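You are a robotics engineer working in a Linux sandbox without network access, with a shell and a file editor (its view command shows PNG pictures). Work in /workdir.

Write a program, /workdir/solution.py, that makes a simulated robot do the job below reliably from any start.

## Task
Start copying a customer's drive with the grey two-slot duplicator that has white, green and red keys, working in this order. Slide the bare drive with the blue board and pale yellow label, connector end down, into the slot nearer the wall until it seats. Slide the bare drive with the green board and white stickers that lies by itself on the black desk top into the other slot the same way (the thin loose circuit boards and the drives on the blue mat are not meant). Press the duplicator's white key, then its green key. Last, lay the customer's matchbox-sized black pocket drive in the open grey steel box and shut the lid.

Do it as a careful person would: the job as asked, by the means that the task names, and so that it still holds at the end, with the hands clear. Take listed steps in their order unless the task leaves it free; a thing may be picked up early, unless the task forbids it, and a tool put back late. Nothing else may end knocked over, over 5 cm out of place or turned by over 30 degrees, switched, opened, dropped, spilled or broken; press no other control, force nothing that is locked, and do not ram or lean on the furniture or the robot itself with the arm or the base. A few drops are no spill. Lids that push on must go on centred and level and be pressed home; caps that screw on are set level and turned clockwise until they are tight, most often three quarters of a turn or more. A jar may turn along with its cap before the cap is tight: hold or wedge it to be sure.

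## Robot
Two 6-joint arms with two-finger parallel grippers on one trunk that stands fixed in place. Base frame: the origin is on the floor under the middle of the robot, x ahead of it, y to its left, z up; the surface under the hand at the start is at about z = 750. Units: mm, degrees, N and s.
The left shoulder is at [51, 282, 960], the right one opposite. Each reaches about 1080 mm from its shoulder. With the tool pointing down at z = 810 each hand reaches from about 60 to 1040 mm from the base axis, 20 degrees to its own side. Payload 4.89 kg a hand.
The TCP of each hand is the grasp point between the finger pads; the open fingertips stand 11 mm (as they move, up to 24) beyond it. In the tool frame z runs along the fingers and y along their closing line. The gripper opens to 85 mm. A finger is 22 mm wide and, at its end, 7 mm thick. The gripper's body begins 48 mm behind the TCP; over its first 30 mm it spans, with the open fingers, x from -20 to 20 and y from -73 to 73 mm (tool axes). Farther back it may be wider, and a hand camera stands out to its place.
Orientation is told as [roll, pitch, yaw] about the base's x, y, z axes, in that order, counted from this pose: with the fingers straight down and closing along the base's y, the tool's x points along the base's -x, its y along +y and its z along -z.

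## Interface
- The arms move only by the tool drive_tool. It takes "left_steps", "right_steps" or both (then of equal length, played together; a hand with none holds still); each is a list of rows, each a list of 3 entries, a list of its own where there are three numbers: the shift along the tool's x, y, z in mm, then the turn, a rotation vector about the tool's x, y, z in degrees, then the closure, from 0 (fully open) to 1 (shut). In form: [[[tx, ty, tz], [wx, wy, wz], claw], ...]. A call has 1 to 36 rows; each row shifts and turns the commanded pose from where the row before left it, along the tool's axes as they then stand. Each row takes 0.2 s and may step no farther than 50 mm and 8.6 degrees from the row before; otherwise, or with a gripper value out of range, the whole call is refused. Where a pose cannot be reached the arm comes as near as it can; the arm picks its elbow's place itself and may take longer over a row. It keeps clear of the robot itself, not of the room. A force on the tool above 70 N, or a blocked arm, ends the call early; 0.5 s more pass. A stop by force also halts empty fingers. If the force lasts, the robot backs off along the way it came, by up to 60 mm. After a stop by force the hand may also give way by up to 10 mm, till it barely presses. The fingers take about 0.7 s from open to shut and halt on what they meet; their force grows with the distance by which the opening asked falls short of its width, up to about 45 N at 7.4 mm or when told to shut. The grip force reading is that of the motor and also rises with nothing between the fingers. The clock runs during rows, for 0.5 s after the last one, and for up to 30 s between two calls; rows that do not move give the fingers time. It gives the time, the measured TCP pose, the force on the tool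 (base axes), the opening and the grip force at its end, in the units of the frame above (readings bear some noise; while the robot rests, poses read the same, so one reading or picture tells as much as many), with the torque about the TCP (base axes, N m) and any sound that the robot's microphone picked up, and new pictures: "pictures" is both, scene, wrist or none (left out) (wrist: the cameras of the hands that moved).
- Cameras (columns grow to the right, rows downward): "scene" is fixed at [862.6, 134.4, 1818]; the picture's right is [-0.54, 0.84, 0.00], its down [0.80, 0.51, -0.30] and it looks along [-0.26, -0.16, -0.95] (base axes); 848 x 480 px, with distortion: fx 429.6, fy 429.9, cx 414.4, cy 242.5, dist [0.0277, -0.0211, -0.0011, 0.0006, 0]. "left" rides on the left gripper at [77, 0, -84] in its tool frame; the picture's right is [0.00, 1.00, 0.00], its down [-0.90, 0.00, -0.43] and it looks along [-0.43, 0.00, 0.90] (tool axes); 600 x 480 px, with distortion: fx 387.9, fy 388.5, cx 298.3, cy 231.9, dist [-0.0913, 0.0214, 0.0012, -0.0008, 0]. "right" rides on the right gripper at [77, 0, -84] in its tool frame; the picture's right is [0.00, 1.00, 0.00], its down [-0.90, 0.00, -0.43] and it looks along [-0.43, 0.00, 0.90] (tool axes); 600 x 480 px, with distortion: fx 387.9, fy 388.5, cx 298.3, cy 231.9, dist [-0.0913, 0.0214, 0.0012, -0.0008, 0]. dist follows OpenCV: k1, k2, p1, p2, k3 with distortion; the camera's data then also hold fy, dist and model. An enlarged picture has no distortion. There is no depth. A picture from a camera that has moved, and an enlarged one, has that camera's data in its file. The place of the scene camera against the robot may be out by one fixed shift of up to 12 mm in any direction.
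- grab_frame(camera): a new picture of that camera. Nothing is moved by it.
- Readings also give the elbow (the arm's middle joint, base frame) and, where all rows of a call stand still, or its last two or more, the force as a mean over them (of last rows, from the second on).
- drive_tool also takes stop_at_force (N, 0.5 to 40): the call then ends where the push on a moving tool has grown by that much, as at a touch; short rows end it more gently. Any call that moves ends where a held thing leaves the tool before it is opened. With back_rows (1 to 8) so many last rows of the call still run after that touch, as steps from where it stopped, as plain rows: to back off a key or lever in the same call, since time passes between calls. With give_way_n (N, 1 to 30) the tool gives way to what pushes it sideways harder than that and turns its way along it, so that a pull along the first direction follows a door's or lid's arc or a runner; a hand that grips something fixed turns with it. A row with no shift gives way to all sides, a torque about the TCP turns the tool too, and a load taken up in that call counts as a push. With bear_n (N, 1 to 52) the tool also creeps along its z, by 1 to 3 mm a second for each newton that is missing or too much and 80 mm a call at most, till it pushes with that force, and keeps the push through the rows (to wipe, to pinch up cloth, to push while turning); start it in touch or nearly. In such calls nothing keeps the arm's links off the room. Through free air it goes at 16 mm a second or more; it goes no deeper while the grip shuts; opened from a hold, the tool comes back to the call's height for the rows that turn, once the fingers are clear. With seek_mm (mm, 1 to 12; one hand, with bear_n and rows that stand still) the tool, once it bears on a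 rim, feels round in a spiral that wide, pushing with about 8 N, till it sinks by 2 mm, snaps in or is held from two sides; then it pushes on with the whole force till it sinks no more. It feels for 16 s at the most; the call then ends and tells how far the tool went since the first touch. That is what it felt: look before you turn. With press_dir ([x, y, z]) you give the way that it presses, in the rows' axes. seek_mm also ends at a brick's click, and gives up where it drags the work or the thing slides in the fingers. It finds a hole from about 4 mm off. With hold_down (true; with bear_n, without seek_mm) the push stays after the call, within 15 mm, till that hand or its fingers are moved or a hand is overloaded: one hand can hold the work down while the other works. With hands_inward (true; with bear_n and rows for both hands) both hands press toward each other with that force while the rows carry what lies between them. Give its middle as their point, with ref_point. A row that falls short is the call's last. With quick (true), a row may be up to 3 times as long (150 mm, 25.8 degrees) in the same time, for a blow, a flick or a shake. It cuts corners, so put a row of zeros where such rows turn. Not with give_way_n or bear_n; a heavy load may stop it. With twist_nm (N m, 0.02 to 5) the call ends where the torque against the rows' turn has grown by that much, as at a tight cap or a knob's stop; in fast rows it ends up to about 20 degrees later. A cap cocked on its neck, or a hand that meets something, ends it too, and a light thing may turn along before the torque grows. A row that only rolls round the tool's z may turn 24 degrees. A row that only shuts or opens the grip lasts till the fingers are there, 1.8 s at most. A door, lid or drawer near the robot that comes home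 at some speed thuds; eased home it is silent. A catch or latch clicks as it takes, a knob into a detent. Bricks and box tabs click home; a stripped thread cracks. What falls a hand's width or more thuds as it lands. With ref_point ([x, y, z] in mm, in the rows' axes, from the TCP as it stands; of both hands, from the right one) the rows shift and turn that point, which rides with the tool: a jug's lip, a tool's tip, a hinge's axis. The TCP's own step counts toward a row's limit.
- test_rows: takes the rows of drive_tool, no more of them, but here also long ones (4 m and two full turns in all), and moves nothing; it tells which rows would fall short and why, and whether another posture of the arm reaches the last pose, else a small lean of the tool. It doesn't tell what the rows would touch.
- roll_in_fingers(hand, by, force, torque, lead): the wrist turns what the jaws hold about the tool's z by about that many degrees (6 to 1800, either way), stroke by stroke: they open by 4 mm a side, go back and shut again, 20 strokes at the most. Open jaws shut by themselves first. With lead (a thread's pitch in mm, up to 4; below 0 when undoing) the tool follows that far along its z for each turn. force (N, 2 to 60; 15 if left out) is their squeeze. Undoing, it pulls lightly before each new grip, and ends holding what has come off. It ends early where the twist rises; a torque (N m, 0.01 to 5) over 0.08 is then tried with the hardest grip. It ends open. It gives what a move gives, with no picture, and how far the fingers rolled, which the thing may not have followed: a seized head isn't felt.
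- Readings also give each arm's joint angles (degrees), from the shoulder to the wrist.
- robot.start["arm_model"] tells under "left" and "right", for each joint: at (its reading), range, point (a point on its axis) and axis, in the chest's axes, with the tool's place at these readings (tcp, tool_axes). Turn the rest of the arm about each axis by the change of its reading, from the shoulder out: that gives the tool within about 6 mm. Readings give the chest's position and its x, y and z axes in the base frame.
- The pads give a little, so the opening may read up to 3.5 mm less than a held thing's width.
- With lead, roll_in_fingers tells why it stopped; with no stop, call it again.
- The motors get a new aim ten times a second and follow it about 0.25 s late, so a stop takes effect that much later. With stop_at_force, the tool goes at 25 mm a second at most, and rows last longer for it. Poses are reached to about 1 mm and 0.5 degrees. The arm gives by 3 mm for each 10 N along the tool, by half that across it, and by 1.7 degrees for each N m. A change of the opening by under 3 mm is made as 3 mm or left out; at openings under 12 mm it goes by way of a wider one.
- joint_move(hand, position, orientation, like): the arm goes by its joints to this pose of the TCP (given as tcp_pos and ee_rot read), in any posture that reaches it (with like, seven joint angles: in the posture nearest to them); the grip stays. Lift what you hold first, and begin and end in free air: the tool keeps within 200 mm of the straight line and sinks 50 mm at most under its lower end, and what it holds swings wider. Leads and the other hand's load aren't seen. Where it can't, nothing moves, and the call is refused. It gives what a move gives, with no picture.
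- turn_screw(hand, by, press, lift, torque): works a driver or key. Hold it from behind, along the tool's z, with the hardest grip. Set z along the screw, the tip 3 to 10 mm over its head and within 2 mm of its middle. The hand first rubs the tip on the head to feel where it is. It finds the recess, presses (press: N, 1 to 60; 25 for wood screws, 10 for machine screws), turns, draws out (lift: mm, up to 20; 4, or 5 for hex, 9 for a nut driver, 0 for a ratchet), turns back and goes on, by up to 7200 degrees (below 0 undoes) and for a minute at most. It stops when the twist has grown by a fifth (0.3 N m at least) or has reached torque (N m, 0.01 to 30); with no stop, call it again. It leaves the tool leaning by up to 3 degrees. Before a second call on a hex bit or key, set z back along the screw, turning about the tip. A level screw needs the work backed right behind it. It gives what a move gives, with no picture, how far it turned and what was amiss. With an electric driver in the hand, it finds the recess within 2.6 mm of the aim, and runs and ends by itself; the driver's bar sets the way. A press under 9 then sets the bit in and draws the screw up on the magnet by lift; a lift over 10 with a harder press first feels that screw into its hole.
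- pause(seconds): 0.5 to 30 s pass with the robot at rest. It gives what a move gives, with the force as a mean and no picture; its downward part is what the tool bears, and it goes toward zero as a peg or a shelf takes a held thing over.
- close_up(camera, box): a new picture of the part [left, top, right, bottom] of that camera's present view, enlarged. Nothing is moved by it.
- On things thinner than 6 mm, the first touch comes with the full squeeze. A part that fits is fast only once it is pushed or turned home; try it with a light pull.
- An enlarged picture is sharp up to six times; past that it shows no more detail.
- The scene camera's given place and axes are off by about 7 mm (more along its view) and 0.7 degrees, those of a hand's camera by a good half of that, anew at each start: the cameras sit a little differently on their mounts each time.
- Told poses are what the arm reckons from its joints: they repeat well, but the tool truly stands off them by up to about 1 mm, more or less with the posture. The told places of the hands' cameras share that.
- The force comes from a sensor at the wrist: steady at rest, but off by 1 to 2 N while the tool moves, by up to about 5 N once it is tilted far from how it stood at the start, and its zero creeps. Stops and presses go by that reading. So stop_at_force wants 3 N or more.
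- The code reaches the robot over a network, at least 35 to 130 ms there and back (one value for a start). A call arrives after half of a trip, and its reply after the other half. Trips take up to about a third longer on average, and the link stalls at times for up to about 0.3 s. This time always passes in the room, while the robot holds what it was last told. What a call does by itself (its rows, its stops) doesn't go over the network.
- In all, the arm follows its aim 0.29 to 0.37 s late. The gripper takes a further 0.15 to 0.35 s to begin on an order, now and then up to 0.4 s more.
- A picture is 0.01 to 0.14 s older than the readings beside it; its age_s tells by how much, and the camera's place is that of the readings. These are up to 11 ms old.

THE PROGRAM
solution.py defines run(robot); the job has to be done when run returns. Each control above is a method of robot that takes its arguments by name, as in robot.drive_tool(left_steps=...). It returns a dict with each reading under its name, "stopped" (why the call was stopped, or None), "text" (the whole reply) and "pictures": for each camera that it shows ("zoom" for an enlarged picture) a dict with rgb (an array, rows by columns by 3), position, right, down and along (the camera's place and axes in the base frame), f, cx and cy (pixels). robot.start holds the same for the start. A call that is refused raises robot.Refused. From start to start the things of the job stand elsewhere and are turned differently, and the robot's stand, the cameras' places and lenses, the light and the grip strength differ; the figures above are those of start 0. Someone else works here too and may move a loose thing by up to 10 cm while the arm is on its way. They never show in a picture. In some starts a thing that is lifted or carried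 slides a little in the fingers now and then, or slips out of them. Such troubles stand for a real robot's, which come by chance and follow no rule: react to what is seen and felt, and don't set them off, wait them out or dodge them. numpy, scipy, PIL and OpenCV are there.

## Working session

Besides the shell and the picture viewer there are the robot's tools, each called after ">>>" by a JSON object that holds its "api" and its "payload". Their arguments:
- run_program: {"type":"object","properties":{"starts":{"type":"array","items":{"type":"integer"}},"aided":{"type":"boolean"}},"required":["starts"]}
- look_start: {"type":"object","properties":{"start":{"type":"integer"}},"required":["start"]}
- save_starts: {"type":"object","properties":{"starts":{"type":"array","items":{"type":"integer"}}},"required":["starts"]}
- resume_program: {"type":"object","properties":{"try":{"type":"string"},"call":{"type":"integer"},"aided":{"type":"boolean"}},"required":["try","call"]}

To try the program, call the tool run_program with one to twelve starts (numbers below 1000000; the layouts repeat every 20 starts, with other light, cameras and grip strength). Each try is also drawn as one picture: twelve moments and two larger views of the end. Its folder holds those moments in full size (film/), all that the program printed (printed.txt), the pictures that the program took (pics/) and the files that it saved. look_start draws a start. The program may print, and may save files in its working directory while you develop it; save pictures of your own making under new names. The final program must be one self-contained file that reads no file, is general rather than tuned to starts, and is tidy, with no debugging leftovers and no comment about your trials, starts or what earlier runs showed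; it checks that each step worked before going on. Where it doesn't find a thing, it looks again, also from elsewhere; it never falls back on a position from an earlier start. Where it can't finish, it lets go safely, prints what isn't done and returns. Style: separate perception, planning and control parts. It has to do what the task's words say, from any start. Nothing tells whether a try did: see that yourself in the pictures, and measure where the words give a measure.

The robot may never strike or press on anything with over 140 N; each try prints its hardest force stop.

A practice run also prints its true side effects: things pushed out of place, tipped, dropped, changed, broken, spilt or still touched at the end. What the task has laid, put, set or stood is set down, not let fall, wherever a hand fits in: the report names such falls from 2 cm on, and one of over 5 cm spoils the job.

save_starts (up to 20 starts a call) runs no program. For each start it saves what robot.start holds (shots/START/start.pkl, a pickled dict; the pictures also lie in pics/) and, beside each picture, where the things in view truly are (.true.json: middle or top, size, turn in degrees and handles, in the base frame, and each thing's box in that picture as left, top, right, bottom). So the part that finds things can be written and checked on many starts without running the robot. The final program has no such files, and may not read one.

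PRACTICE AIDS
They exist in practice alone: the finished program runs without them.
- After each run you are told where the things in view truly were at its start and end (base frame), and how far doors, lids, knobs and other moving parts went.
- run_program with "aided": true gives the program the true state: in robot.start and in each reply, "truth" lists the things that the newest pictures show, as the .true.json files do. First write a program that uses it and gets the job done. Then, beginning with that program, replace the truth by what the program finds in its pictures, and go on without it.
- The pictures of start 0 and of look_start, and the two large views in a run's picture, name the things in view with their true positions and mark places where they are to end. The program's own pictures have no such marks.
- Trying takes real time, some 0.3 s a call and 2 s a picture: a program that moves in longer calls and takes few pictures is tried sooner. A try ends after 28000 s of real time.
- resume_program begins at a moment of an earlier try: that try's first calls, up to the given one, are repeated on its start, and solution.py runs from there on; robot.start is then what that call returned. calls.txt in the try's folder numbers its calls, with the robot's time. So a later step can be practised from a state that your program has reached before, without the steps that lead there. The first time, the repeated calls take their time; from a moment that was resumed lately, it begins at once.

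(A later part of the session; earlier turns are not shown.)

View /workdir/start0/pics/000_scene.png

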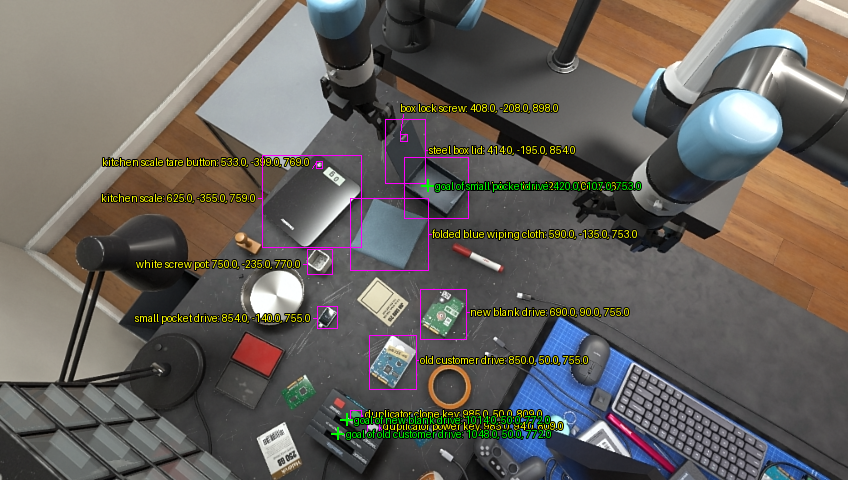

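```bash
cd /workdir; for s in 121 124 102 106 110 112; do echo "== $s"; grep -n "PRINT" runs/018_start$s/log.txt | cut -c1-200; done; sed -n 1,200p runs/018_start108/log.txt | cut -c1-210
```

```text
== 121
77:PRINT Setback while trying to seat the green drive in the near slot: the green drive is no longer where it was
210:PRINT Setback while trying to shut the lid: the right hand has no way to its goal
223:PRINT Setback while trying to shut the lid: the right hand has no way to its goal
236:PRINT Setback while trying to shut the lid: the right hand has no way to its goal
249:PRINT Setback while trying to shut the lid: the right hand has no way to its goal
250:PRINT not done shut the lid
== 124
33:PRINT Setback while trying to seat the blue drive in the far slot: the blue drive is no longer where it was
106:PRINT Setback while trying to seat the green drive in the near slot: the load slipped in the fingers
122:PRINT Setback while trying to seat the green drive in the near slot: the green drive was not found
135:PRINT Setback while trying to seat the green drive in the near slot: the green drive was not found
148:PRINT Setback while trying to seat the green drive in the near slot: the green drive was not found
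149:PRINT not done seat the green drive in the near slot
== 102
185:PRINT Setback while trying to shut the lid: the lid cannot be made out
190:PRINT Setback while trying to shut the lid: the lid cannot be made out
195:PRINT Setback while trying to shut the lid: the lid cannot be made out
200:PRINT Setback while trying to shut the lid: the lid cannot be made out
201:PRINT not done shut the lid
== 106
204:PRINT Setback while trying to shut the lid: the right hand has no way to its goal
217:PRINT Setback while trying to shut the lid: the right hand has no way to its goal
230:PRINT Setback while trying to shut the lid: the right hand has no way to its goal
243:PRINT Setback while trying to shut the lid: the right hand has no way to its goal
244:PRINT not done shut the lid
== 110
166:PRINT Setback while trying to lay the pocket drive in the box: the pocket drive is no longer where it was
177:PRINT Setback while trying to lay the pocket drive in the box: the right arm was stopped: stopped in row 2 (right hand): the arm was blocked (forearm on something outside); the commanded pose is n
189:PRINT Setback while trying to lay the pocket drive in the box: the right arm was stopped: stopped in row 3 (right hand): the arm was blocked (forearm on something outside); the commanded pose is n
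199:PRINT Setback while trying to lay the pocket drive in the box: the right arm was stopped: stopped in row 1 (right hand): the arm was blocked (forearm on something outside); the commanded pose is n
202:PRINT not done lay the pocket drive in the box
== 112
82:PRINT Setback while trying to seat the green drive in the near slot: the load slipped in the fingers
207:PRINT Setback while trying to lay the pocket drive in the box: the steel box is no longer where it was
241:PRINT Setback while trying to lay the pocket drive in the box: the steel box is no longer where it was
273:PRINT Setback while trying to lay the pocket drive in the box: the load slipped in the fingers
300:PRINT Setback while trying to lay the pocket drive in the box: the steel box is no longer where it was
309:PRINT not done lay the pocket drive in the box
#2 t2 r move<set_out<park n7 [ 419.8 -419.4 1119.2] [ 0.1 -0.2  0. ] F [-0.3 -1.2 -0.1] gap 85.3 j6 -21.8 
#4 t4 l move<set_out<park n7 [ 419.8  419.9 1120.5] [-0.2 -0.1  0. ] F [ 0.1 -0.3 -0.1] gap 85.3 j6 -22.0 
    p1 duplicator OK like 0.90 sup 0.98 shown 1.00 moved [ 0.8  1.7 -6.9 -0.  -0.  -0.3] err [ 0.8 -2.3 -6.9 -0.  -0.  -0.3]
    p1 blue drive OK like 0.91 sup 0.99 shown 1.00 moved [-0.   0.3  3.1  0.   0.  -0.3] err [ 1.  -2.7  3.1  0.   0.  -0.3]
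    p2 green drive OK like 0.92 sup 0.73 shown 1.00 moved [-0.2 -0.2 -1.3  0.  -0.1 -0.3] err [ 0.8 -1.2 -1.3  0.  -0.1 -0.3]
    p3 steel box OK like 0.70 sup 0.93 shown 1.00 moved [-0.1 -0.  -0.6 -0.   0.6  0.6] err [-2.   1.3 -0.6 -0.   0.6 -0.7]
    p3 steel box OK like 0.67 sup 0.73 shown 0.98 moved [-0.6  0.2  0.8  0.1 -0.2  0.6] err [ -1.4   1.1   0.8   0.4   0.2 179.2]
#9 t51 l move<set_out<calibrate n9 [517.8 130.8 998.4] [0.1 0.  0. ] F [0.4 0.6 0.2] gap 85.3 j6 18.0 
#12 t54 l move<set_out<calibrate n6 [ 687.7  -20.7 1000.4] [0.3 0.2 0. ] F [ 0.2  0.1 -0.1] gap 85.3 j6 25.1 
#15 t57 l move<set_out<calibrate n3 [597.8  39.2 999.6] [ -0.1 -22.   -0.1] F [ 1.4 -0.2 -0.7] gap 85.3 j6 25.4 
#18 t61 l move<set_out<calibrate n9 [ 664.4   21.  1000.3] [  0.1  11.8 -54.9] F [-0.3  0.  -0.1] gap 85.3 j6 -29.5 
#21 t65 l move<set_out<calibrate n14 [ 642.8   94.6 1000.5] [  -0.2   21.8 -164.9] F [ 1.3 -0.2 -0.5] gap 85.3 j6 -144.5 
#24 t68 l move<set_out<calibrate n3 [ 669.2   -2.6 1000.6] [   0.1   45.  -165.1] F [ 2.1  0.1 -0.8] gap 85.3 j6 -140.6 
     calibrate_mount -> [-1.   0.6  3.2  0.3 -0.1 -0.1]
#27 t75 l move<set_out<inspect_duplicator n22 [ 936.5   98.6 1000.4] [  0.  -28.   -0.4] F [ 1.6 -0.4 -0.8] gap 85.3 j6 11.6 
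#28 t76 l move<inspect_duplicator<load_drive n3 [936.8  98.5 906.2] [  0.  -28.   -0.4] F [ 1.6 -0.8 -0.5] gap 85.3 j6 11.6 
    p10 duplicator OK like 0.85 sup 0.78 shown 1.00 moved [-0.4  2.2 -0.2  0.   0.1  0.3] err [ 0.5 -0.1 -0.2  0.   0.1 -0.1]
#31 t78 l move<rise<survey n3 [936.7  98.7 999.5] [  0.  -27.9  -0.4] F [ 1.1 -1.  -0.8] gap 85.3 j6 11.6 
#33 t80 l move<set_out<survey n5 [749.4  96.4 999.4] [-0.2 -4.   0. ] F [ 0.2 -0.1 -0.2] gap 85.3 j6 15.3 
    p11 blue drive OK like 0.92 sup 0.87 shown 1.00 moved [ 0.4 -0.3 -0.6  0.   0.1 -0.2] err [ 0.4  0.1 -0.6  0.   0.1 -0.2]
#35 t84 l open_to<take<take_drive n3 [749.8  96.4 999.3] [-0.1 -3.8  0. ] F [ 0.8 -0.3 -0.4] gap 81.3 j6 15.3 
#36 test row 4, 5 (row 4: joint 6 at its end (1 is at the shoulder); short by 11.0 mm and 1
#38 t89 l move<set_out<take n23 [842.1 100.4 917.4] [  0.   34.9 179.9] F [ 2.2 -0.6 -0.7] gap 81.3 j6 -167.1 
#39 t90 l move<close_in<take n2 [842.  100.5 876.1] [   0.1   34.9 -179.9] F [ 1.9 -0.9 -0.2] gap 81.3 j6 -167.0 
    p12 blue drive OK like 0.88 sup 0.95 shown 1.00 moved [-0.2  0.   0.2 -0.  -0.   0.2] err [ 0.2  0.1  0.2 -0.  -0.  -0. ]
#41 t92 l move<close_in<take n2 [842.1 100.2 803. ] [   0.    35.2 -179.9] F [ 2.4 -0.9 -0.2] gap 81.3 j6 -167.0 
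    p13 blue drive OK like 0.75 sup 0.95 shown 1.00 moved [ 0.1  0.1 -0.3 -0.  -0.1 -0. ] err [ 0.3  0.2 -0.1 -0.  -0.1 -0. ]
#43 t95 l feel<touch_down<pick n6 [841.9 100.3 775.1] [   0.    35.2 -179.9] F [ 1.8 -0.7 -0.3] gap 81.3 j6 -167.0 
#44 t98 l feel<touch_down<pick n19 [841.9 100.3 766.2] [  0.   34.8 179.7] F [ 1.8 -0.8  0. ] gap 81.3 j6 -167.4 STOP stopped in row 13 (left hand): the force on the tool changed by as muc
#45 t99 l move<pick<take n1 [839.9 100.4 772.3] [  0.   34.8 179.7] F [ 1.8 -0.5 -0.5] gap 81.3 j6 -167.3 
#46 t100 l move<pick<take n1 [839.8 100.1 770. ] [   0.    35.3 -179.8] F [ 1.6 -1.  -1. ] gap 81.3 j6 -166.9 
#47 t102 l pick<take<take_drive n5 [839.6 100.1 770.1] [   0.1   35.3 -179.8] F [ 1.4 -0.9 -0.7] gap 69.7 j6 -166.8 
#48 t104 l move<swing_drive<slide_in n4 [839.9 100.2 796.3] [   0.    35.3 -179.8] F [ 1.5 -0.6 -2.3] gap 69.7 j6 -166.8 
#50 t105 l move<set_out<swing_drive n1 [839.8 100.2 796.1] [   0.    35.3 -179.8] F [ 1.7 -0.5 -2.3] gap 69.7 j6 -166.8 
#51 t113 l move<swing_drive<slide_in n36 [842.7  99.7 829.4] [0.  0.1 0. ] F [ 0.7 -0.4 -1.8] gap 69.7 j6 13.1 
#52 t116 l move<slide_in<load_drive n13 [915.3 100.1 937.8] [ -0.2 -54.4   0.2] F [ 2.2 -1.  -2.3] gap 69.7 j6 9.2 
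    p14 blue drive OK like 0.79 sup 0.75 shown 0.85 moved [-1.3 -0.3  0.2 -0.1 -6.9  0.1] mid [931.3 100.1 928.4] down [ -1.2  -0.  -57.3] true ([931.0, 100.0, 928.0], -90.0, 90)
    p14 duplicator OK like 0.80 sup 0.74 shown 1.00 moved [ 0.   0.1 -0.   0.   0.   0.1] err [ 0.5 -0.  -0.2  0.   0.   0. ]
#54 t119 l move<slide_in<load_drive n4 [998.4 100.3 888.9] [  0.3 -55.5  -0.1] F [ 2.4 -1.1 -2.3] gap 69.7 j6 8.0 
    p15 blue drive OK like 0.77 sup 0.78 shown 0.85 moved [-0.7  0.1 -3.5 -0.  -5.  -0.1] mid [1015.   100.2  879.7] down [  0.9   0.3 -57.3] true ([1014.0, 100.0, 879.0], -90.0, 91)
    p15 duplicator OK like 0.78 sup 0.84 shown 0.88 moved [ 0.2  0.2  0.3 -0.   0.   0. ] err [ 0.6  0.2  0.  -0.   0.   0. ]
#56 t122 l move<slide_in<load_drive n4 [1031.9  100.1  878.1] [ -0.6 -54.9   0.2] F [ 2.5 -1.2 -2.3] gap 69.7 j6 7.8 
    p16 blue drive OK like 0.76 sup 0.79 shown 0.85 moved [-0.1 -0.3 -0.2  0.1 -0.2 -0.1] mid [1048.7  100.5  868.5] down [  0.1  -0.2 -57.3] true ([1048.0, 100.0, 868.0], -90.0, 90)
    p16 duplicator OK like 0.81 sup 0.78 shown 0.61 moved [-0.2  0.   0.1  0.1  0.  -0.1] err [ 0.4  0.2  0.1  0.1  0.  -0. ]
#58 t124 l move<slide_in<load_drive n1 [1031.9   99.3  873.8] [ -0.6 -54.8   0.7] F [ 2.8 -0.8 -2. ] gap 69.7 j6 8.2 
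#59 t125 l move<slide_in<load_drive n1 [1032.1  100.4  870.8] [  0.2 -54.2   0.1] F [ 2.3 -1.  -2.4] gap 69.7 j6 7.9 
#60 t128 l feel<slide_in<load_drive n14 [1031.2  100.   858.4] [ -0.5 -55.2   0.2] F [ 2.5 -1.3 -1.9] gap 69.7 j6 7.7 
#61 t131 l feel<slide_in<load_drive n11 [1031.2  100.3  836.9] [ -0.5 -55.2   0.2] F [ 3.1 -1.3 -1.8] gap 69.7 j6 7.7 
#62 t135 l feel<slide_in<load_drive n26 [1030.7  100.   832. ] [ -0.3 -55.5   0.2] F [ 3.8 -1.  -0.2] gap 69.7 j6 7.7 STOP stopped in row 16 (left hand): the force on the tool changed by as muc
#63 t137 l open_to<let_go<slide_in n3 [1030.6   99.9  831.5] [ -0.4 -54.9   0.3] F [ 2.9 -1.  -0.9] gap 84.0 j6 7.9 
#64 t138 l move<let_go<slide_in n5 [993.4 100.8 857.2] [ -0.4 -55.    0.3] F [ 3.  -0.9 -1.1] gap 84.0 j6 8.2 
#66 t140 l move<rise<inspect_duplicator n2 [993.3 100.8 906. ] [ -0.4 -54.9   0.3] F [ 2.7 -1.1 -1.2] gap 84.0 j6 8.2 
#68 t141 l move<set_out<inspect_duplicator n4 [935.7 100.5 906.2] [ -0.1 -28.2  -0.1] F [ 2.1 -0.5 -0.9] gap 84.0 j6 11.8 
#69 t142 l move<inspect_duplicator<drive_standoff n1 [936.8 100.3 906.1] [ -0.1 -28.1  -0.1] F [ 1.9 -0.2 -0.5] gap 84.0 j6 11.8 
    p17 duplicator OK like 0.85 sup 0.80 shown 0.75 moved [-0.1 -0.6 -0.3  0.   0.  -0. ] err [ 0.3 -0.3 -0.1  0.   0.  -0.1]
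    p17 blue drive OK like 0.86 sup 0.71 shown 0.46 moved [-0.3  0.   0.4  0.1  0.   0.1] mid [1047.9   99.6  822.1] down [  0.   -0.1 -57.3] true ([1047.0, 100.0, 822.0], -90.0, 90)
#72 t144 l move<set_out<inspect_duplicator n1 [935.8  99.2 906.4] [ -0.1 -27.7  -0.1] F [ 1.5 -0.6 -0.8] gap 84.0 j6 11.9 
#73 t145 l move<inspect_duplicator<load_drive n1 [935.7 100.2 905. ] [ -0.1 -28.2  -0.1] F [ 1.6 -0.9 -0.8] gap 84.0 j6 11.8 
    p18 duplicator OK like 0.84 sup 0.80 shown 0.75 moved [ 0.   0.2 -0.2 -0.   0.1 -0. ] err [ 0.3 -0.1 -0.3 -0.   0.1 -0.1]
#76 t147 l move<rise<survey n3 [ 935.7  100.3 1000.1] [ -0.1 -28.1  -0.1] F [ 1.5 -0.6 -1.1] gap 84.0 j6 11.8 
#78 t150 l move<set_out<survey n9 [ 608.2  136.7 1000.8] [ 0.1 -0.3  0. ] F [ 0.8 -0.2 -0.1] gap 84.0 j6 14.9 
    p19 green drive OK like 0.95 sup 0.70 shown 1.00 moved [-0.  -0.   0.4  0.  -0.  -0.1] err [-0.3 -0.3  0.4  0.  -0.  -0.1]
#80 t153 l open_to<take<take_drive n3 [ 608.6  137.  1000.8] [ 0.1 -0.1  0. ] F [ 0.9 -0.1 -0.4] gap 80.7 j6 14.8 
#81 test row 4, 5 (row 4: joint 6 at its end (1 is at the shoulder); short by 11.0 mm and 1
#83 t159 l move<set_out<take n23 [681.5 140.  916.6] [ -0.2  34.8 180. ] F [ 2.1 -0.6 -0.9] gap 80.7 j6 -166.5 
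#84 t160 l move<close_in<take n1 [681.5 140.  876.6] [ -0.1  34.9 179.6] F [ 1.6 -0.8 -0.7] gap 80.7 j6 -166.9 
    p20 green drive OK like 0.89 sup 0.91 shown 1.00 moved [ 0.4  0.5 -0.7  0.   0.   0. ] err [ 0.2  0.2 -0.7  0.   0.  -0.1]
#86 t162 l move<close_in<take n2 [682.1 139.9 801.8] [  -0.1   35.  -179.9] F [ 2.3 -1.  -0.4] gap 80.7 j6 -166.5 
    p21 green drive OK like 0.81 sup 0.93 shown 1.00 moved [ 0.2 -0.2  0.6  0.   0.  -0. ] err [ 0.3  0.  -0.1  0.   0.  -0.1]
#88 t164 l feel<touch_down<pick n6 [681.9 140.  774.6] [  -0.1   35.  -179.9] F [ 1.5 -0.6 -0.7] gap 80.7 j6 -166.5 
#89 t168 l feel<touch_down<pick n18 [682.1 140.  766.4] [  0.2  35.  179.9] F [ 1.8 -0.8  0.2] gap 80.7 j6 -166.8 STOP stopped in row 13 (left hand): the force on the tool changed by as muc
#90 t168 l move<pick<take n1 [679.7 139.5 772.6] [   0.4   35.  -180. ] F [ 1.9 -0.9 -1. ] gap 80.7 j6 -166.7 
#91 t169 l move<pick<take n1 [679.7 140.6 770.5] [  -0.3   35.  -179.9] F [ 2.2 -0.8 -0.8] gap 80.7 j6 -166.3 
#92 t171 l pick<take<take_drive n5 [679.7 140.6 770.8] [  -0.2   35.  -179.8] F [ 2.  -0.9  0.7] gap 69.7 j6 -166.3 
#93 t173 l move<swing_drive<slide_in n4 [679.6 140.5 796.5] [  -0.2   34.9 -179.8] F [ 1.8 -0.8 -1.5] gap 69.7 j6 -166.3 
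#95 t174 l move<set_out<swing_drive n1 [679.6 140.7 797.4] [  -0.2   35.  -179.8] F [ 1.7 -0.7 -1.8] gap 69.7 j6 -166.3 
#96 t182 l move<swing_drive<slide_in n36 [842.1  98.8 830.1] [-0.1 -0.4 -0.1] F [ 0.1  0.  -1.5] gap 69.7 j6 13.1 
#97 t185 l move<slide_in<load_drive n13 [914.7 100.  937.4] [ -1.  -54.7   0.5] F [ 1.8 -1.1 -1.9] gap 69.7 j6 9.2 
    p22 green drive OK like 0.79 sup 0.94 shown 0.92 moved [-0.9  0.4  2.6  0.1 -0.1 -0. ] mid [932.  100.1 927.6] down [ -0.4  -0.2 -57.3] true ([931.0, 100.0, 927.0], -90.0, 90)
    p22 duplicator OK like 0.79 sup 0.77 shown 0.76 moved [-0.1  0.1  0.3 -0.   0.   0.1] err [ 0.2 -0.  -0.  -0.   0.  -0. ]
#99 t188 l move<slide_in<load_drive n4 [997.1 100.2 889.8] [ -0.9 -55.1   0.9] F [ 2.6 -0.7 -2.2] gap 69.7 j6 8.5 
    p23 green drive OK like 0.77 sup 0.94 shown 0.92 moved [ 0.1  0.   0.2  0.1 -0.1  0. ] mid [1014.5  100.6  880. ] down [ -0.1  -0.2 -57.3] true ([1013.0, 100.0, 880.0], -90.0, 90)
    p23 duplicator OK like 0.77 sup 0.81 shown 0.72 moved [ 0.2  0.4  0.   0.  -0.   0. ] err [ 0.4  0.4 -0.   0.  -0.   0. ]
#101 t190 l move<slide_in<load_drive n2 [997.3 100.5 878.5] [ -0.2 -55.4   0.3] F [ 2.6 -1.1 -1.8] gap 69.7 j6 8.1 
    p24 green drive OK like 0.76 sup 0.94 shown 0.92 moved [-0.1  0.3  3.7  0.   0.  -0. ] mid [1015.   100.5  868.6] down [  0.3   0.3 -57.3] true ([1014.0, 100.0, 868.0], -90.0, 90)
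    p24 duplicator OK like 0.74 sup 0.78 shown 0.72 moved [ 0.  -0.3  0.4  0.   0.  -0. ] err [0.4 0.1 0.3 0.  0.  0. ]
#103 t192 l move<slide_in<load_drive n1 [996.9  99.4 874.1] [ -0.3 -54.9   0.3] F [ 3.  -1.2 -2.2] gap 69.7 j6 8.3 
#104 t193 l move<slide_in<load_drive n1 [996.6 100.5 871.8] [ -1.1 -55.4   1. ] F [ 2.5 -1.2 -2.1] gap 69.7 j6 8.5 
#105 t197 l feel<slide_in<load_drive n14 [997.5 100.7 858. ] [ -0.5 -54.8   0.2] F [ 2.7 -1.5 -1.6] gap 69.7 j6 8.1 
#106 t200 l feel<slide_in<load_drive n11 [997.7 100.4 836.3] [ -0.5 -54.8   0.2] F [ 2.6 -0.9 -1.8] gap 69.7 j6 8.1 
#107 t203 l feel<slide_in<load_drive n26 [997.  100.6 832.3] [ -0.6 -54.9   0.3] F [ 2.3 -1.1  0.6] gap 69.7 j6 8.1 STOP stopped in row 14 (left hand): the force on the tool changed by as muc
#108 t205 l open_to<let_go<slide_in n3 [997.  100.6 832.3] [ -0.6 -55.    0.3] F [ 2.7 -1.2 -0.7] gap 84.0 j6 8.1 
#109 t206 l move<let_go<slide_in n5 [960.9 100.6 857.8] [ -0.6 -55.    0.2] F [ 2.9 -1.2 -1.3] gap 84.0 j6 8.5 
#111 t208 l move<rise<inspect_duplicator n2 [960.1 100.7 905.9] [ -0.6 -54.9   0.2] F [ 2.  -0.8 -2.1] gap 84.0 j6 8.5 
#113 t209 l move<set_out<inspect_duplicator n4 [936.7  99.8 906.5] [  0.1 -28.1   0.3] F [ 1.7 -0.6 -1.3] gap 84.0 j6 12.3 
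#114 t210 l move<inspect_duplicator<drive_standoff n1 [935.4  99.7 906.7] [  0.1 -28.1  -0.2] F [ 2.  -0.7 -0.8] gap 84.0 j6 11.8 
    p25 duplicator OK like 0.83 sup 0.73 shown 0.57 moved [ 0.2 -0.1 -0.6 -0.   0.1 -0.1] err [ 0.6 -0.  -0.3 -0.   0.1 -0.1]
    p25 green drive OK like 0.85 sup 0.82 shown 0.55 moved [-0.8 -0.6  0.7 -0.  -1.1  0. ] mid [1013.9  100.6  822.5] down [ -1.1  -0.  -57.3] true ([1013.0, 100.0, 822.0], -90.0, 90)
#117 t212 l move<set_out<inspect_duplicator n1 [936.5 100.7 906.7] [  0.1 -28.1  -0.2] F [ 1.8 -0.6 -0.5] gap 84.0 j6 11.7 
#118 t213 l move<inspect_duplicator<press_key n1 [936.6  99.6 906. ] [  0.  -27.6  -0.1] F [ 1.4 -0.8 -0.9] gap 84.0 j6 11.8 
    p26 duplicator OK like 0.84 sup 0.74 shown 0.57 moved [-0.1  0.   0.1  0.  -0.   0. ] err [ 0.6 -0.  -0.2  0.  -0.  -0.1]
     read_display -> STANDBY
#120 t216 l open_to<press_key<_run_module_as_main n3 [936.4  99.7 905.7] [  0.  -27.6  -0.1] F [ 1.5 -0.8 -0.9] gap 0.0 j6 11.8 
#121 t218 l move<press_key<_run_module_as_main n3 [974.2 144.  870.5] [ -0.6 -48.1   0.6] F [ 1.6 -0.8 -0.9] gap 0.0 j6 7.6 
    p27 duplicator OK like 0.70 sup 0.66 shown 0.52 moved [-1.3 -0.3  0.8 -0.   0.1  0.2] err [-0.7 -0.3  0.6 -0.   0.1  0.1]
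#123 t220 l move<press_key<_run_module_as_main n3 [973.3 143.9 844.1] [  0.2 -48.2  -0.5] F [ 2.6 -1.2 -0.8] gap 0.0 j6 6.9 
#124 t224 l feel<press_key<_run_module_as_main n19 [972.9 143.8 833.7] [  0.1 -48.2   0. ] F [ 3.6 -0.8  1.2] gap 0.0 j6 7.3 STOP stopped in row 17 (left hand): the force on the tool changed by as muc heard: cl
#125 t225 l move<press_key<_run_module_as_main n3 [972.7 143.9 859.6] [  0.1 -47.7   0. ] F [ 2.4 -0.8 -0.9] gap 0.0 j6 7.4 
#127 t227 l move<rise<inspect_duplicator n2 [973.4 144.1 906.9] [  0.1 -47.7   0.1] F [ 1.7 -0.9 -1.2] gap 0.0 j6 7.3 
#129 t228 l move<set_out<inspect_duplicator n3 [934.8  99.9 906.8] [  0.1 -27.9   0.1] F [ 1.9 -0.7 -0.7] gap 0.0 j6 12.0 
#130 t229 l move<inspect_duplicator<press_key n1 [934.9  98.9 907. ] [  0.  -27.9   0.1] F [ 2.  -0.5 -0.5] gap 0.0 j6 12.1 
    p28 duplicator OK like 0.84 sup 0.72 shown 0.57 moved [ 1.3  0.1 -1.  -0.   0.  -0.2] err [ 0.6 -0.2 -0.3 -0.   0.  -0.1]
     read_display -> READY
#133 t231 l move<set_out<inspect_duplicator n1 [935.9 100.  907. ] [  0.  -27.9   0.1] F [ 1.6 -0.6 -0.3] gap 0.0 j6 12.0 
#134 t232 l move<inspect_duplicator<press_key n1 [936.7 100.  905. ] [  0.  -28.   -0.4] F [ 1.1 -0.6 -0.5] gap 0.0 j6 11.5 
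    p29 duplicator OK like 0.84 sup 0.72 shown 0.58 moved [ 0.  -0.   0.   0.   0.1  0. ] err [ 0.6 -0.2 -0.3  0.   0.1 -0. ]
     read_display -> READY
#136 t234 l open_to<press_key<_run_module_as_main n3 [936.7 100.  905.1] [  0.  -28.   -0.4] F [ 1.1 -0.6 -0.3] gap 0.0 j6 11.5 
#137 t235 l move<press_key<_run_module_as_main n3 [974.7  99.6 871.5] [ -0.1 -48.    0. ] F [ 1.9 -0.5 -0.7] gap 0.0 j6 9.4 
    p30 duplicator OK like 0.68 sup 0.76 shown 0.57 moved [-0.3  0.4  0.6  0.  -0.   0.1] err [ 0.3  0.2  0.3  0.  -0.   0.1]
#139 t238 l move<press_key<_run_module_as_main n3 [974.1 100.8 844.2] [  0.  -48.2   0. ] F [ 2.2 -0.9 -0.7] gap 0.0 j6 9.4 
#140 t242 l feel<press_key<_run_module_as_main n19 [974.2 100.7 833.3] [ -0.1 -47.8   0.1] F [ 2.3 -1.   1.4] gap 0.0 j6 9.5 STOP stopped in row 17 (left hand): the force on the tool changed by as muc heard: cl
#141 t243 l move<press_key<_run_module_as_main n3 [973.9 100.2 860.8] [  0.  -48.1   0.5] F [ 2.2 -0.6 -1.3] gap 0.0 j6 9.8 
#143 t244 l move<rise<inspect_duplicator n2 [973.9  99.7 905.6] [ -0.1 -48.    0.4] F [ 2.3 -0.7 -1.5] gap 0.0 j6 9.7 
#145 t245 l move<set_out<inspect_duplicator n3 [935.6 100.4 906.4] [  0.1 -28.   -0.1] F [ 1.3 -0.9 -1. ] gap 0.0 j6 11.9 
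#146 t246 l move<inspect_duplicator<press_key n1 [936.7 100.5 906.8] [  0.1 -28.   -0.1] F [ 1.8 -0.6 -0.8] gap 0.0 j6 11.9 
    p31 duplicator OK like 0.83 sup 0.73 shown 0.57 moved [ 0.2 -0.5 -0.5 -0.   0.  -0.2] err [ 0.5 -0.3 -0.2 -0.   0.  -0.1]
     read_display -> CLONING
#149 t249 l move<rise<park n3 [936.  100.3 999.7] [  0.1 -28.   -0.1] F [ 1.3 -0.3 -0.6] gap 0.0 j6 11.9 
#151 t253 l move<set_out<park n16 [ 419.   419.  1118.7] [-0.6 -0.3  0. ] F [ 0.5 -0.4 -0.6] gap 0.0 j6 -22.2 
#153 t255 r move<set_out<calibrate n9 [ 518.1 -129.7  999. ] [-0.1  0.   0. ] F [ 0.  -1.  -0.1] gap 85.3 j6 18.1 
#156 t258 r move<set_out<calibrate n6 [ 688.4   20.1 1000.3] [-0.1  0.1  0. ] F [-0.7 -0.5  0.7] gap 85.3 j6 25.0 
#159 t260 r move<set_out<calibrate n3 [ 596.6  -39.9 1000.2] [  0.3 -21.9  -0.1] F [ 0.   0.8 -1. ] gap 85.3 j6 25.5 
#162 t264 r move<set_out<calibrate n9 [ 665.3  -21.5 1000.3] [-0.3 11.9 55.1] F [ 0.4 -1.7  0.8] gap 85.3 j6 -29.8 
#165 t269 r move<set_out<calibrate n14 [ 642.5  -95.  1000.3] [  0.5  22.1 165.3] F [-0.4  0.4 -1.7] gap 85.3 j6 -144.8 
#168 t271 r move<set_out<calibrate n3 [ 670.5    2.  1000.4] [ -0.4  44.4 164.6] F [-0.2  1.7 -2. ] gap 85.3 j6 -140.2 
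     calibrate_mount -> [ 0.5  1.4 11.3 -0.1  0.5  0.5]
#171 t276 r move<set_out<look_at_box n10 [ 394.4  -12.6 1034.8] [ -0.5   0.5 106.1] F [ 0.9 -1.1 -0.1] gap 85.3 j6 -70.0 
    p38 steel box OK like 0.74 sup 0.80 shown 1.00 moved [-0.4 -0.9 -0.6  0.2 -0.2  0.1] err [-2.4  0.4 -0.6  0.2 -0.2 -0.6]
#174 t281 r move<set_out<park n14 [ 421.4 -421.4 1119. ] [0.4 0.2 0. ] F [ 0.2 -0.1 -0.1] gap 85.3 j6 -22.2 
#179 t301 r move<set_out<survey n13 [717.  -59.3 997.2] [-0.3  0.2  0.1] F [ 0.2 -1.2  0. ] gap 85.3 j6 18.4 
    p42 pocket drive OK like 0.73 sup 0.72 shown 1.00 moved [-0.2  0.4  0.1 -0.  -0.   0.1] err [-3.2 -0.6  0.1 -0.  -0.   0.1]
#181 t307 r open_to<take<stow_pocket_drive n3 [716.8 -59.4 997.2] [-0.2  0.1  0.1] F [ 0.  -1.5 -0.2] gap 46.4 j6 18.4 
#183 t308 r move<set_out<take n4 [846.9 -90.6 923. ] [-0.1  0.2  0.1] F [-0.5 -0.8  0.8] gap 46.4 j6 13.6 
#184 t310 r move<close_in<take n2 [847.  -91.2 882. ] [-0.1 -0.4  0.1] F [ 0.2 -1.1  0.7] gap 46.4 j6 13.6 
    p43 pocket drive OK like 0.77 sup 0.86 shown 1.00 moved [ 1.1 -0.2 -0.1  0.  -0.  -0.6] err [-2.1 -0.8 -0.1  0.  -0.  -0.5]
#186 t312 r move<close_in<take n2 [848.3 -90.  807.2] [ 0.3  0.2 -0.4] F [-0.1 -1.5  0. ] gap 46.4 j6 14.0 
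    p44 pocket drive OK like 0.69 sup 0.82 shown 1.00 moved [ 0.2  0.2 -0.1  0.   0.   0.4] err [-1.9 -0.6 -0.2  0.   0.  -0.1]
#188 t314 r feel<touch_down<pick n6 [848.2 -90.2 779.9] [-0.2  0.2 -0.4] F [ 0.4 -0.9  0.1] gap 46.4 j6 14.1 
#189 t317 r feel<touch_down<pick n18 [847.8 -90.5 771.6] [-0.1 -0.1  0. ] F [-0.2 -0.5  0.6] gap 46.4 j6 13.7 STOP stopped in row 12 (right hand): the force on the tool changed by as mu
#190 t318 r move<pick<take n1 [847.8 -90.5 776.7] [-0.2 -0.2  0. ] F [-0.2 -1.  -0.5] gap 46.4 j6 13.7 
#191 t319 r move<pick<take n1 [848.7 -90.5 774. ] [ 0.3 -0.1  0. ] F [-0.2 -0.9  0.6] gap 46.4 j6 13.6 
#192 t321 r pick<take<stow_pocket_drive n5 [848.8 -90.5 774.4] [0.3 0.3 0. ] F [-0.4 -0.3  0.3] gap 29.7 j6 13.6 
#193 t323 r move<stow_pocket_drive<_run_module_as_main n6 [848.7 -90.4 820.1] [0.3 0.3 0. ] F [ 0.5 -1.7 -1.4] gap 29.7 j6 13.6 
#194 t326 r move<stow_pocket_drive<_run_module_as_main n9 [627.5 -75.5 820.2] [0.3 0.3 0. ] F [ 0.7 -1.5 -0.7] gap 29.7 j6 19.5 
#196 t328 r move<rise<stow_pocket_drive n8 [ 626.7  -75.3 1000.5] [0.3 0.3 0. ] F [-0.1 -0.5  0.2] gap 29.7 j6 19.5 
#198 t331 r move<set_out<stow_pocket_drive n11 [355.9 -57.  999.2] [ 0.  0. 16.] F [ 0.2 -0.9  0.2] gap 29.7 j6 18.2 
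#199 t332 r move<close_in<stow_pocket_drive n1 [356.1 -57.  996.8] [ 0.   0.1 16.6] F [-0.1 -0.9  0.7] gap 29.7 j6 17.6 
    p45 steel box OK like 0.70 sup 0.89 shown 0.87 moved [ 0.5  0.3 -0.2 -0.   0.   0. ] err [-1.9  0.6 -0.7 -0.   0.  -0.6]
#201 t334 r move<close_in<stow_pocket_drive n4 [356.9 -56.9 907.8] [ 0.   0.  16.5] F [-0.2 -1.1  0.6] gap 29.7 j6 17.6 
    p46 steel box OK like 0.43 sup 0.72 shown 0.67 moved [ 0.2 -0.   0.3  0.   0.   0. ] err [-1.8  0.6 -0.5  0.   0.  -0.5]
#203 t336 r move<close_in<stow_pocket_drive n3 [356.7 -56.7 842.1] [-0.1 -0.4 16.5] F [-0.2 -0.6  0. ] gap 29.7 j6 17.8 
    p47 steel box OK like 0.35 sup 0.81 shown 0.61 moved [ 1.  -0.1  1.1  0.  -0.1  0.1] err [-0.7  0.5  0.6  0.  -0.1 -0.5]
#205 t340 r feel<touch_down<stow_pocket_drive n11 [356.9 -56.8 791.2] [ 0.   0.1 16.5] F [-0.3 -0.3  0.5] gap 29.7 j6 17.6 
#206 t344 r feel<touch_down<stow_pocket_drive n24 [356.8 -56.6 777.2] [ 0.   0.1 16.5] F [ 0.5 -0.7  1.4] gap 29.7 j6 17.6 STOP stopped in row 18 (right hand): the force on the tool changed by as mu
#207 t346 r open_to<let_go<stow_pocket_drive n3 [356.8 -56.6 777.2] [ 0.   0.1 16.5] F [ 0.4 -0.9  1.2] gap 43.5 j6 17.6 
#208 t348 r move<let_go<stow_pocket_drive n5 [356.7 -56.7 822.1] [ 0.   0.1 16.5] F [ 0.3 -1.1  0.1] gap 43.2 j6 17.6 
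#210 t350 r move<rise<look_at_box n5 [356.5 -57.1 999.8] [ 0.   0.  16.5] F [-0.3 -1.6 -0.8] gap 43.5 j6 17.6 
#212 t353 r move<set_out<look_at_box n12 [ 414.5  -72.7 1035.9] [  0.    0.3 -73.6] F [-0.6 -1.2  0.4] gap 43.2 j6 102.2 
    p48 steel box OK like 0.57 sup 0.85 shown 1.00 moved [-1.7 -0.  -0.9  0.  -0.2 -0.1] err [-2.5  0.5 -0.3  0.  -0.2 -0.5]
     holds_pocket_drive -> True
#215 t355 r move<set_out<look_at_box n1 [ 413.3  -72.6 1035.9] [ -0.1  -0.2 -73.4] F [-0.1 -0.7  0.5] gap 43.2 j6 102.4 
#218 t358 r move<set_out<look_at_box n1 [ 412.4  -72.6 1034.7] [ -0.1  -0.2 -74. ] F [-0.1 -0.5  0.5] gap 43.2 j6 102.9 
    p50 steel box OK like 0.57 sup 0.89 shown 1.00 moved [-0.2 -0.1 -0.4 -0.  -0.2 -0. ] err [-2.7  0.4 -0.8 -0.  -0.2 -0.6]
     lid_angle -> 110.0
#221 t360 r move<set_out<shut_lid n3 [ 473.3  -22.4 1000. ] [-10.1   0.2 -73.4] F [-0.1 -1.3  0.8] gap 43.2 j6 102.5 
#222 t362 r open_to<shut_lid<_run_module_as_main n3 [ 473.2  -22.6 1000.1] [-10.1   0.2 -73.4] F [-0.2 -1.7  0.4] gap 36.5 j6 102.5 
#223 t363 r move<shut_lid<_run_module_as_main n1 [478.8 -21.3 966.8] [-10.    0.1 -73.8] F [-0.3 -1.5  0.8] gap 36.5 j6 102.8 
    p51 steel box OK like 0.45 sup 0.84 shown 1.00 moved [-1.5 -0.1 -0.7 -0.1  0.3  0.2] err [-4.2  0.3 -1.5 -0.1  0.3 -0.3]
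#225 t368 r feel<shut_lid<_run_module_as_main n17 [473.3 -22.9 935.2] [ -9.9   0.  -73.4] F [-0.6 -0.8  0.8] gap 36.5 j6 102.6 
#226 t376 r feel<shut_lid<_run_module_as_main n36 [326.3 -66.6 903. ] [ 28.4  -0.1 -73.4] F [ 0.   1.3 -1.7] gap 36.5 j6 112.6 
#227 t381 r feel<shut_lid<_run_module_as_main n20 [289.  -77.8 824.5] [ 34.6   0.1 -73.4] F [-1.5  1.5 -1.1] gap 36.5 j6 116.0 
#228 t384 r move<shut_lid<_run_module_as_main n13 [286.8 -77.8 806.5] [ 35.1   0.  -73.4] F [-1.1  1.2 -2.1] gap 36.5 j6 116.3 
#229 t388 r move<shut_lid<_run_module_as_main n16 [273.4 -81.7 806.6] [ 35.1   0.  -73.9] F [-0.9  1.5 -2.3] gap 36.5 j6 118.3 
#230 t389 r move<shut_lid<_run_module_as_main n5 [247.  -89.5 847.6] [ 35.1   0.  -73.9] F [-0.5  1.3 -1.9] gap 36.5 j6 121.4 
#232 t391 r move<rise<look_at_box n4 [ 247.4  -89.3 1000. ] [ 35.    0.  -73.9] F [-0.5  1.7 -1.5] gap 36.5 j6 121.3 
#234 t393 r move<set_out<look_at_box n5 [ 410.9  -72.2 1035.9] [ -0.2   0.  -73.1] F [-0.3 -1.   0.5] gap 36.5 j6 102.1 
    p52 shut box OK like 0.94 sup 0.93 shown 1.00 moved [-0.4  0.2  1.  -0.1 -0.   0.5] mid [356.4 -56.1 783.2] down [54.9 16.3  0. ] true None
#237 t398 r move<set_out<park n10 [ 420.4 -420.  1119.1] [ 0.3 -0.2  0.3] F [-0.2 -0.8  0.6] gap 36.5 j6 -22.4 
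```

```bash
cd /workdir; for r in 017_start101 017_start104 018_start105 018_start112 018_start124; do echo "== $r"; grep -n -B3 -A9 "slipped in" runs/$r/log.txt | grep -v "^.*test" | cut -c1-250; done
```

```text
== 017_start101
== 017_start104
== 018_start105
89-#113 t194 l move<set_out<swing_drive n1 [680.1  89.9 796.9] [   0.1   34.9 -179.7] F [-0.3 -0.5 -1. ] gap 69.6 j6 -162.1 
90-#114 t199 l move<swing_drive<slide_in n36 [784.1  59.3 819.2] [  0.9  12.8 -68.1] F [ 0.  -0.1 -1. ] gap 0.0 j6 -47.5 STOP stopped in row 23 (left hand): the held thing left the tool; the comma
91-#115 t200 l move<swing_drive<slide_in n4 [784.2  59.2 819.3] [  0.9  12.8 -68.1] F [-0.1 -1.  -0.1] gap 0.0 j6 -47.6 
92:PRINT Setback while trying to seat the green drive in the near slot: the load slipped in the fingers
93-#117 t202 l move<rise<recover n5 [ 783.8   58.9 1000. ] [  0.9  12.7 -68.2] F [ 0.3 -0.5 -0.5] gap 0.0 j6 -47.6 
94-#119 t205 l move<set_out<inspect_duplicator n10 [936.1  50.4 999.6] [  0.3 -28.    0.2] F [-1.2 -0.5  0.2] gap 0.0 j6 15.2 
95-#120 t206 l move<inspect_duplicator<load_drive n3 [935.6  49.6 905.6] [ -0.2 -28.    0.4] F [-0.2 -0.9  0.1] gap 0.0 j6 15.3 
96-    p27 duplicator OK like 0.83 sup 0.75 shown 0.75 moved [ 0.1 -0.1 -0.2  0.   0.1  0. ] err [ 0.2 -0.2 -0.2  0.   0.1  0.2]
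97-#123 t209 l move<rise<survey n3 [ 935.6   49.6 1000.1] [ -0.2 -27.9   0.4] F [-0.4 -0.5  0. ] gap 0.0 j6 15.3 
98-#125 t211 l move<set_out<survey n6 [702.   60.  999.8] [-0.2 -0.3  0. ] F [-0.4 -0.4 -0.1] gap 0.0 j6 18.7 
99-    p28 green drive OK like 0.96 sup 0.78 shown 1.00 moved [-0.3  0.7 -0.1 -0.   0.  -0.2] err [ 0.1 -0.  -0.1 -0.   0.   0.5]
100-#127 t215 l open_to<take<take_drive n3 [702.1  59.9 999.7] [-0.2 -0.1  0. ] F [-0.2 -0.6 -0.4] gap 80.9 j6 18.7 
101-#129 t218 l move<set_out<take n12 [770.4  56.8 916.6] [ -0.4  35.1 -87.1] F [ 1.  -1.   0.4] gap 80.9 j6 -55.6 
== 018_start112
79-#99 t158 l move<set_out<swing_drive n1 [679.9  90.2 798.3] [   0.    34.9 -179.9] F [-0.7  0.2 -2.1] gap 69.4 j6 -162.3 
80-#100 t160 l move<swing_drive<slide_in n36 [705.1  78.8 803.6] [   0.4   29.8 -152.4] F [-0.5  0.4 -1.2] gap 29.4 j6 -131.8 STOP stopped in row 6 (left hand): the held thing left the tool; the comman
81-#101 t161 l move<swing_drive<slide_in n4 [705.   78.9 803.8] [   0.4   29.8 -152.4] F [-0.6  0.5 -0.8] gap 0.0 j6 -131.8 
82:PRINT Setback while trying to seat the green drive in the near slot: the load slipped in the fingers
83-#103 t163 l move<rise<recover n5 [ 704.7   79.2 1000.3] [   0.4   29.8 -152.4] F [-0.4  0.5 -0.5] gap 0.0 j6 -131.8 
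84-#105 t167 l move<set_out<inspect_duplicator n20 [935.6  48.9 999.8] [  0.1 -27.7   0.1] F [-1.   0.3 -0.3] gap 0.0 j6 15.2 
85-#106 t168 l move<inspect_duplicator<load_drive n3 [936.   49.6 908.6] [ -0.2 -28.3   0.2] F [-0.8  0.  -0.5] gap 0.0 j6 15.0 
86-    p22 duplicator OK like 0.85 sup 0.79 shown 0.76 moved [ 0.3 -0.2  0.  -0.   0.   0. ] err [ 0.5 -0.5  1.7 -0.   0.   0.1]
87-#109 t171 l move<rise<survey n3 [936.3  49.5 999.5] [ -0.2 -28.2   0.2] F [-0.2  0.3 -0.4] gap 0.0 j6 15.0 
88-#111 t173 l move<set_out<survey n8 [622.7  79.8 999.5] [ 0.2 -0.3 -0.2] F [ 0.  -0.4 -0.6] gap 0.0 j6 19.4 
89-    p23 green drive OK like 0.94 sup 0.65 shown 0.67 moved [-1.2  0.6  1.1  0.  -0.  -0.7] err [-0.1 -0.4  1.1  0.  -0.   0.1]
90-#113 t177 l open_to<take<take_drive n3 [623.   79.5 999.7] [ 0.3 -0.1 -0.2] F [-0.  -0.4  0.3] gap 81.6 j6 19.3 
91-#115 t182 l move<set_out<take n22 [691.9  81.9 916.3] [   0.1   34.6 -170.6] F [-0.6  0.3 -0.5] gap 81.6 j6 -152.1 
--
270-    p70 steel box OK like 0.62 sup 0.85 shown 0.86 moved [ 0.8 -0.3 -0.3 -0.  -0.  -0.3] err [ 0.6  0.4 -0.3 -0.  -0.   0.2]
271-#339 t532 r move<close_in<stow_pocket_drive n4 [375.  -43.9 907.1] [ 0.1  0.  53.1] F [0.9 0.1 1.1] gap 0.0 j6 -19.0 STOP stopped in row 4 (right hand): the held thing left the tool; the comma heard: thud
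272-#340 t534 r move<close_in<stow_pocket_drive n4 [375.  -43.9 907.2] [ 0.1  0.  53.1] F [ 0.9 -0.1  1. ] gap 0.0 j6 -19.0 
273:PRINT Setback while trying to lay the pocket drive in the box: the load slipped in the fingers
274-#342 t535 r move<rise<recover n3 [374.8 -44.1 999.7] [ 0.1 -0.1 53.1] F [ 0.4 -0.4  0.2] gap 0.0 j6 -19.0 
275-#344 t538 r move<set_out<look_at_box n12 [ 429.8  -21.8 1035.9] [ -0.1   0.  -36.7] F [ 0.1 -0.7 -0.3] gap 0.0 j6 69.6 
276-    p71 steel box OK like 0.51 sup 0.85 shown 1.00 moved [-0.6  0.5  0.3  0.  -0.2 -0.1] err [ 0.   0.9  0.   0.  -0.2  0.1]
277-#347 t540 r move<set_out<survey n5 [356.3 -44.  999.6] [ 0.1 13.6 -0.4] F [ 0.4 -0.2  0.1] gap 0.0 j6 31.3 
278-    p72 pocket drive OK like 0.55 sup 0.58 shown 0.98 moved [ 0.8  0.  -0.2  0.   0.   1.3] err [ 1.8  0.1 -2.2  0.   0.   0.6]
279-#349 t546 r open_to<take<stow_pocket_drive n3 [356.3 -43.8 999.8] [ 0.1 13.6  0. ] F [ 0.5 -0.2  0.4] gap 46.1 j6 31.0 
280-#351 t548 r move<set_out<take n8 [377.2 -41.3 922.4] [-0.1  0.2 54.6] F [-0.2 -0.9  1. ] gap 46.1 j6 -20.3 
281-#352 t550 r move<close_in<take n2 [375.9 -41.5 882.2] [-0.2 -0.3 54.5] F [ 0.5 -0.4  0.4] gap 46.1 j6 -20.1 
282-    p73 pocket drive OK like 0.71 sup 0.69 shown 1.00 moved [ 0.1  0.4 -0.2  0.  -0.  -0.5] err [ 1.9  0.6 -2.2  0.  -0.   0.1]
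== 018_start124
103-    p28 duplicator OK like 0.76 sup 0.67 shown 0.76 moved [-0.1  0.4  0.7 -0.   0.   0.1] err [ 0.5 -0.3  0.2 -0.   0.   0.1]
104-#129 t223 l move<slide_in<load_drive n4 [978.5  49.4 902.5] [  1.  -55.1  -0.4] F [-1.2 -1.7  2.7] gap 51.9 j6 10.3 STOP stopped in row 4 (left hand): the held thing left the tool; the comman heard: thud
105-#130 t224 l move<slide_in<load_drive n4 [978.6  49.3 902.4] [  1.  -55.1  -0.4] F [-0.8 -1.9  2.8] gap 0.0 j6 10.3 
106:PRINT Setback while trying to seat the green drive in the near slot: the load slipped in the fingers
107-#132 t226 l move<rise<recover n3 [979.1  49.3 998.8] [  1.  -55.   -0.4] F [-0.8 -1.9  2.5] gap 0.0 j6 10.3 
108-#134 t227 l move<set_out<inspect_duplicator n4 [935.7  49.5 999.9] [  0.1 -28.2  -0.1] F [-0.4 -0.4  1. ] gap 0.0 j6 14.9 
109-#135 t228 l move<inspect_duplicator<load_drive n3 [935.6  49.4 906. ] [  0.1 -28.1   0.4] F [-0.4 -0.7  1.4] gap 0.0 j6 15.4 
110-    p29 duplicator OK like 0.80 sup 0.71 shown 0.75 moved [-0.  -0.5 -0.3 -0.   0.1 -0. ] err [ 0.5 -0.8 -0.1 -0.   0.1  0.1]
111-#138 t231 l move<rise<survey n3 [935.8  49.3 999.5] [  0.1 -28.    0.4] F [-0.2 -0.9  1.2] gap 0.0 j6 15.4 
112-#140 t232 l move<set_out<survey n3 [823.7  49.7 999.9] [ -0.3 -13.1   0. ] F [ 0.1 -0.5  0.2] gap 0.0 j6 17.4 
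113-#143 t236 l move<set_out<survey n6 [ 608.4   89.6 1000.4] [ 0.3  0.  -0.1] F [0.1 0.  0.1] gap 0.0 j6 19.0 
114-#146 t241 l move<set_out<park n10 [ 419.7  420.7 1119. ] [-0.3  0.  -0.1] F [-0.9 -0.6  0. ] gap 0.0 j6 -22.3 
115-#151 t254 l move<set_out<survey n15 [719.7 -58.9 998.9] [-0.1  0.2 -0.1] F [-0.4  0.6 -0.1] gap 0.0 j6 26.4 
```

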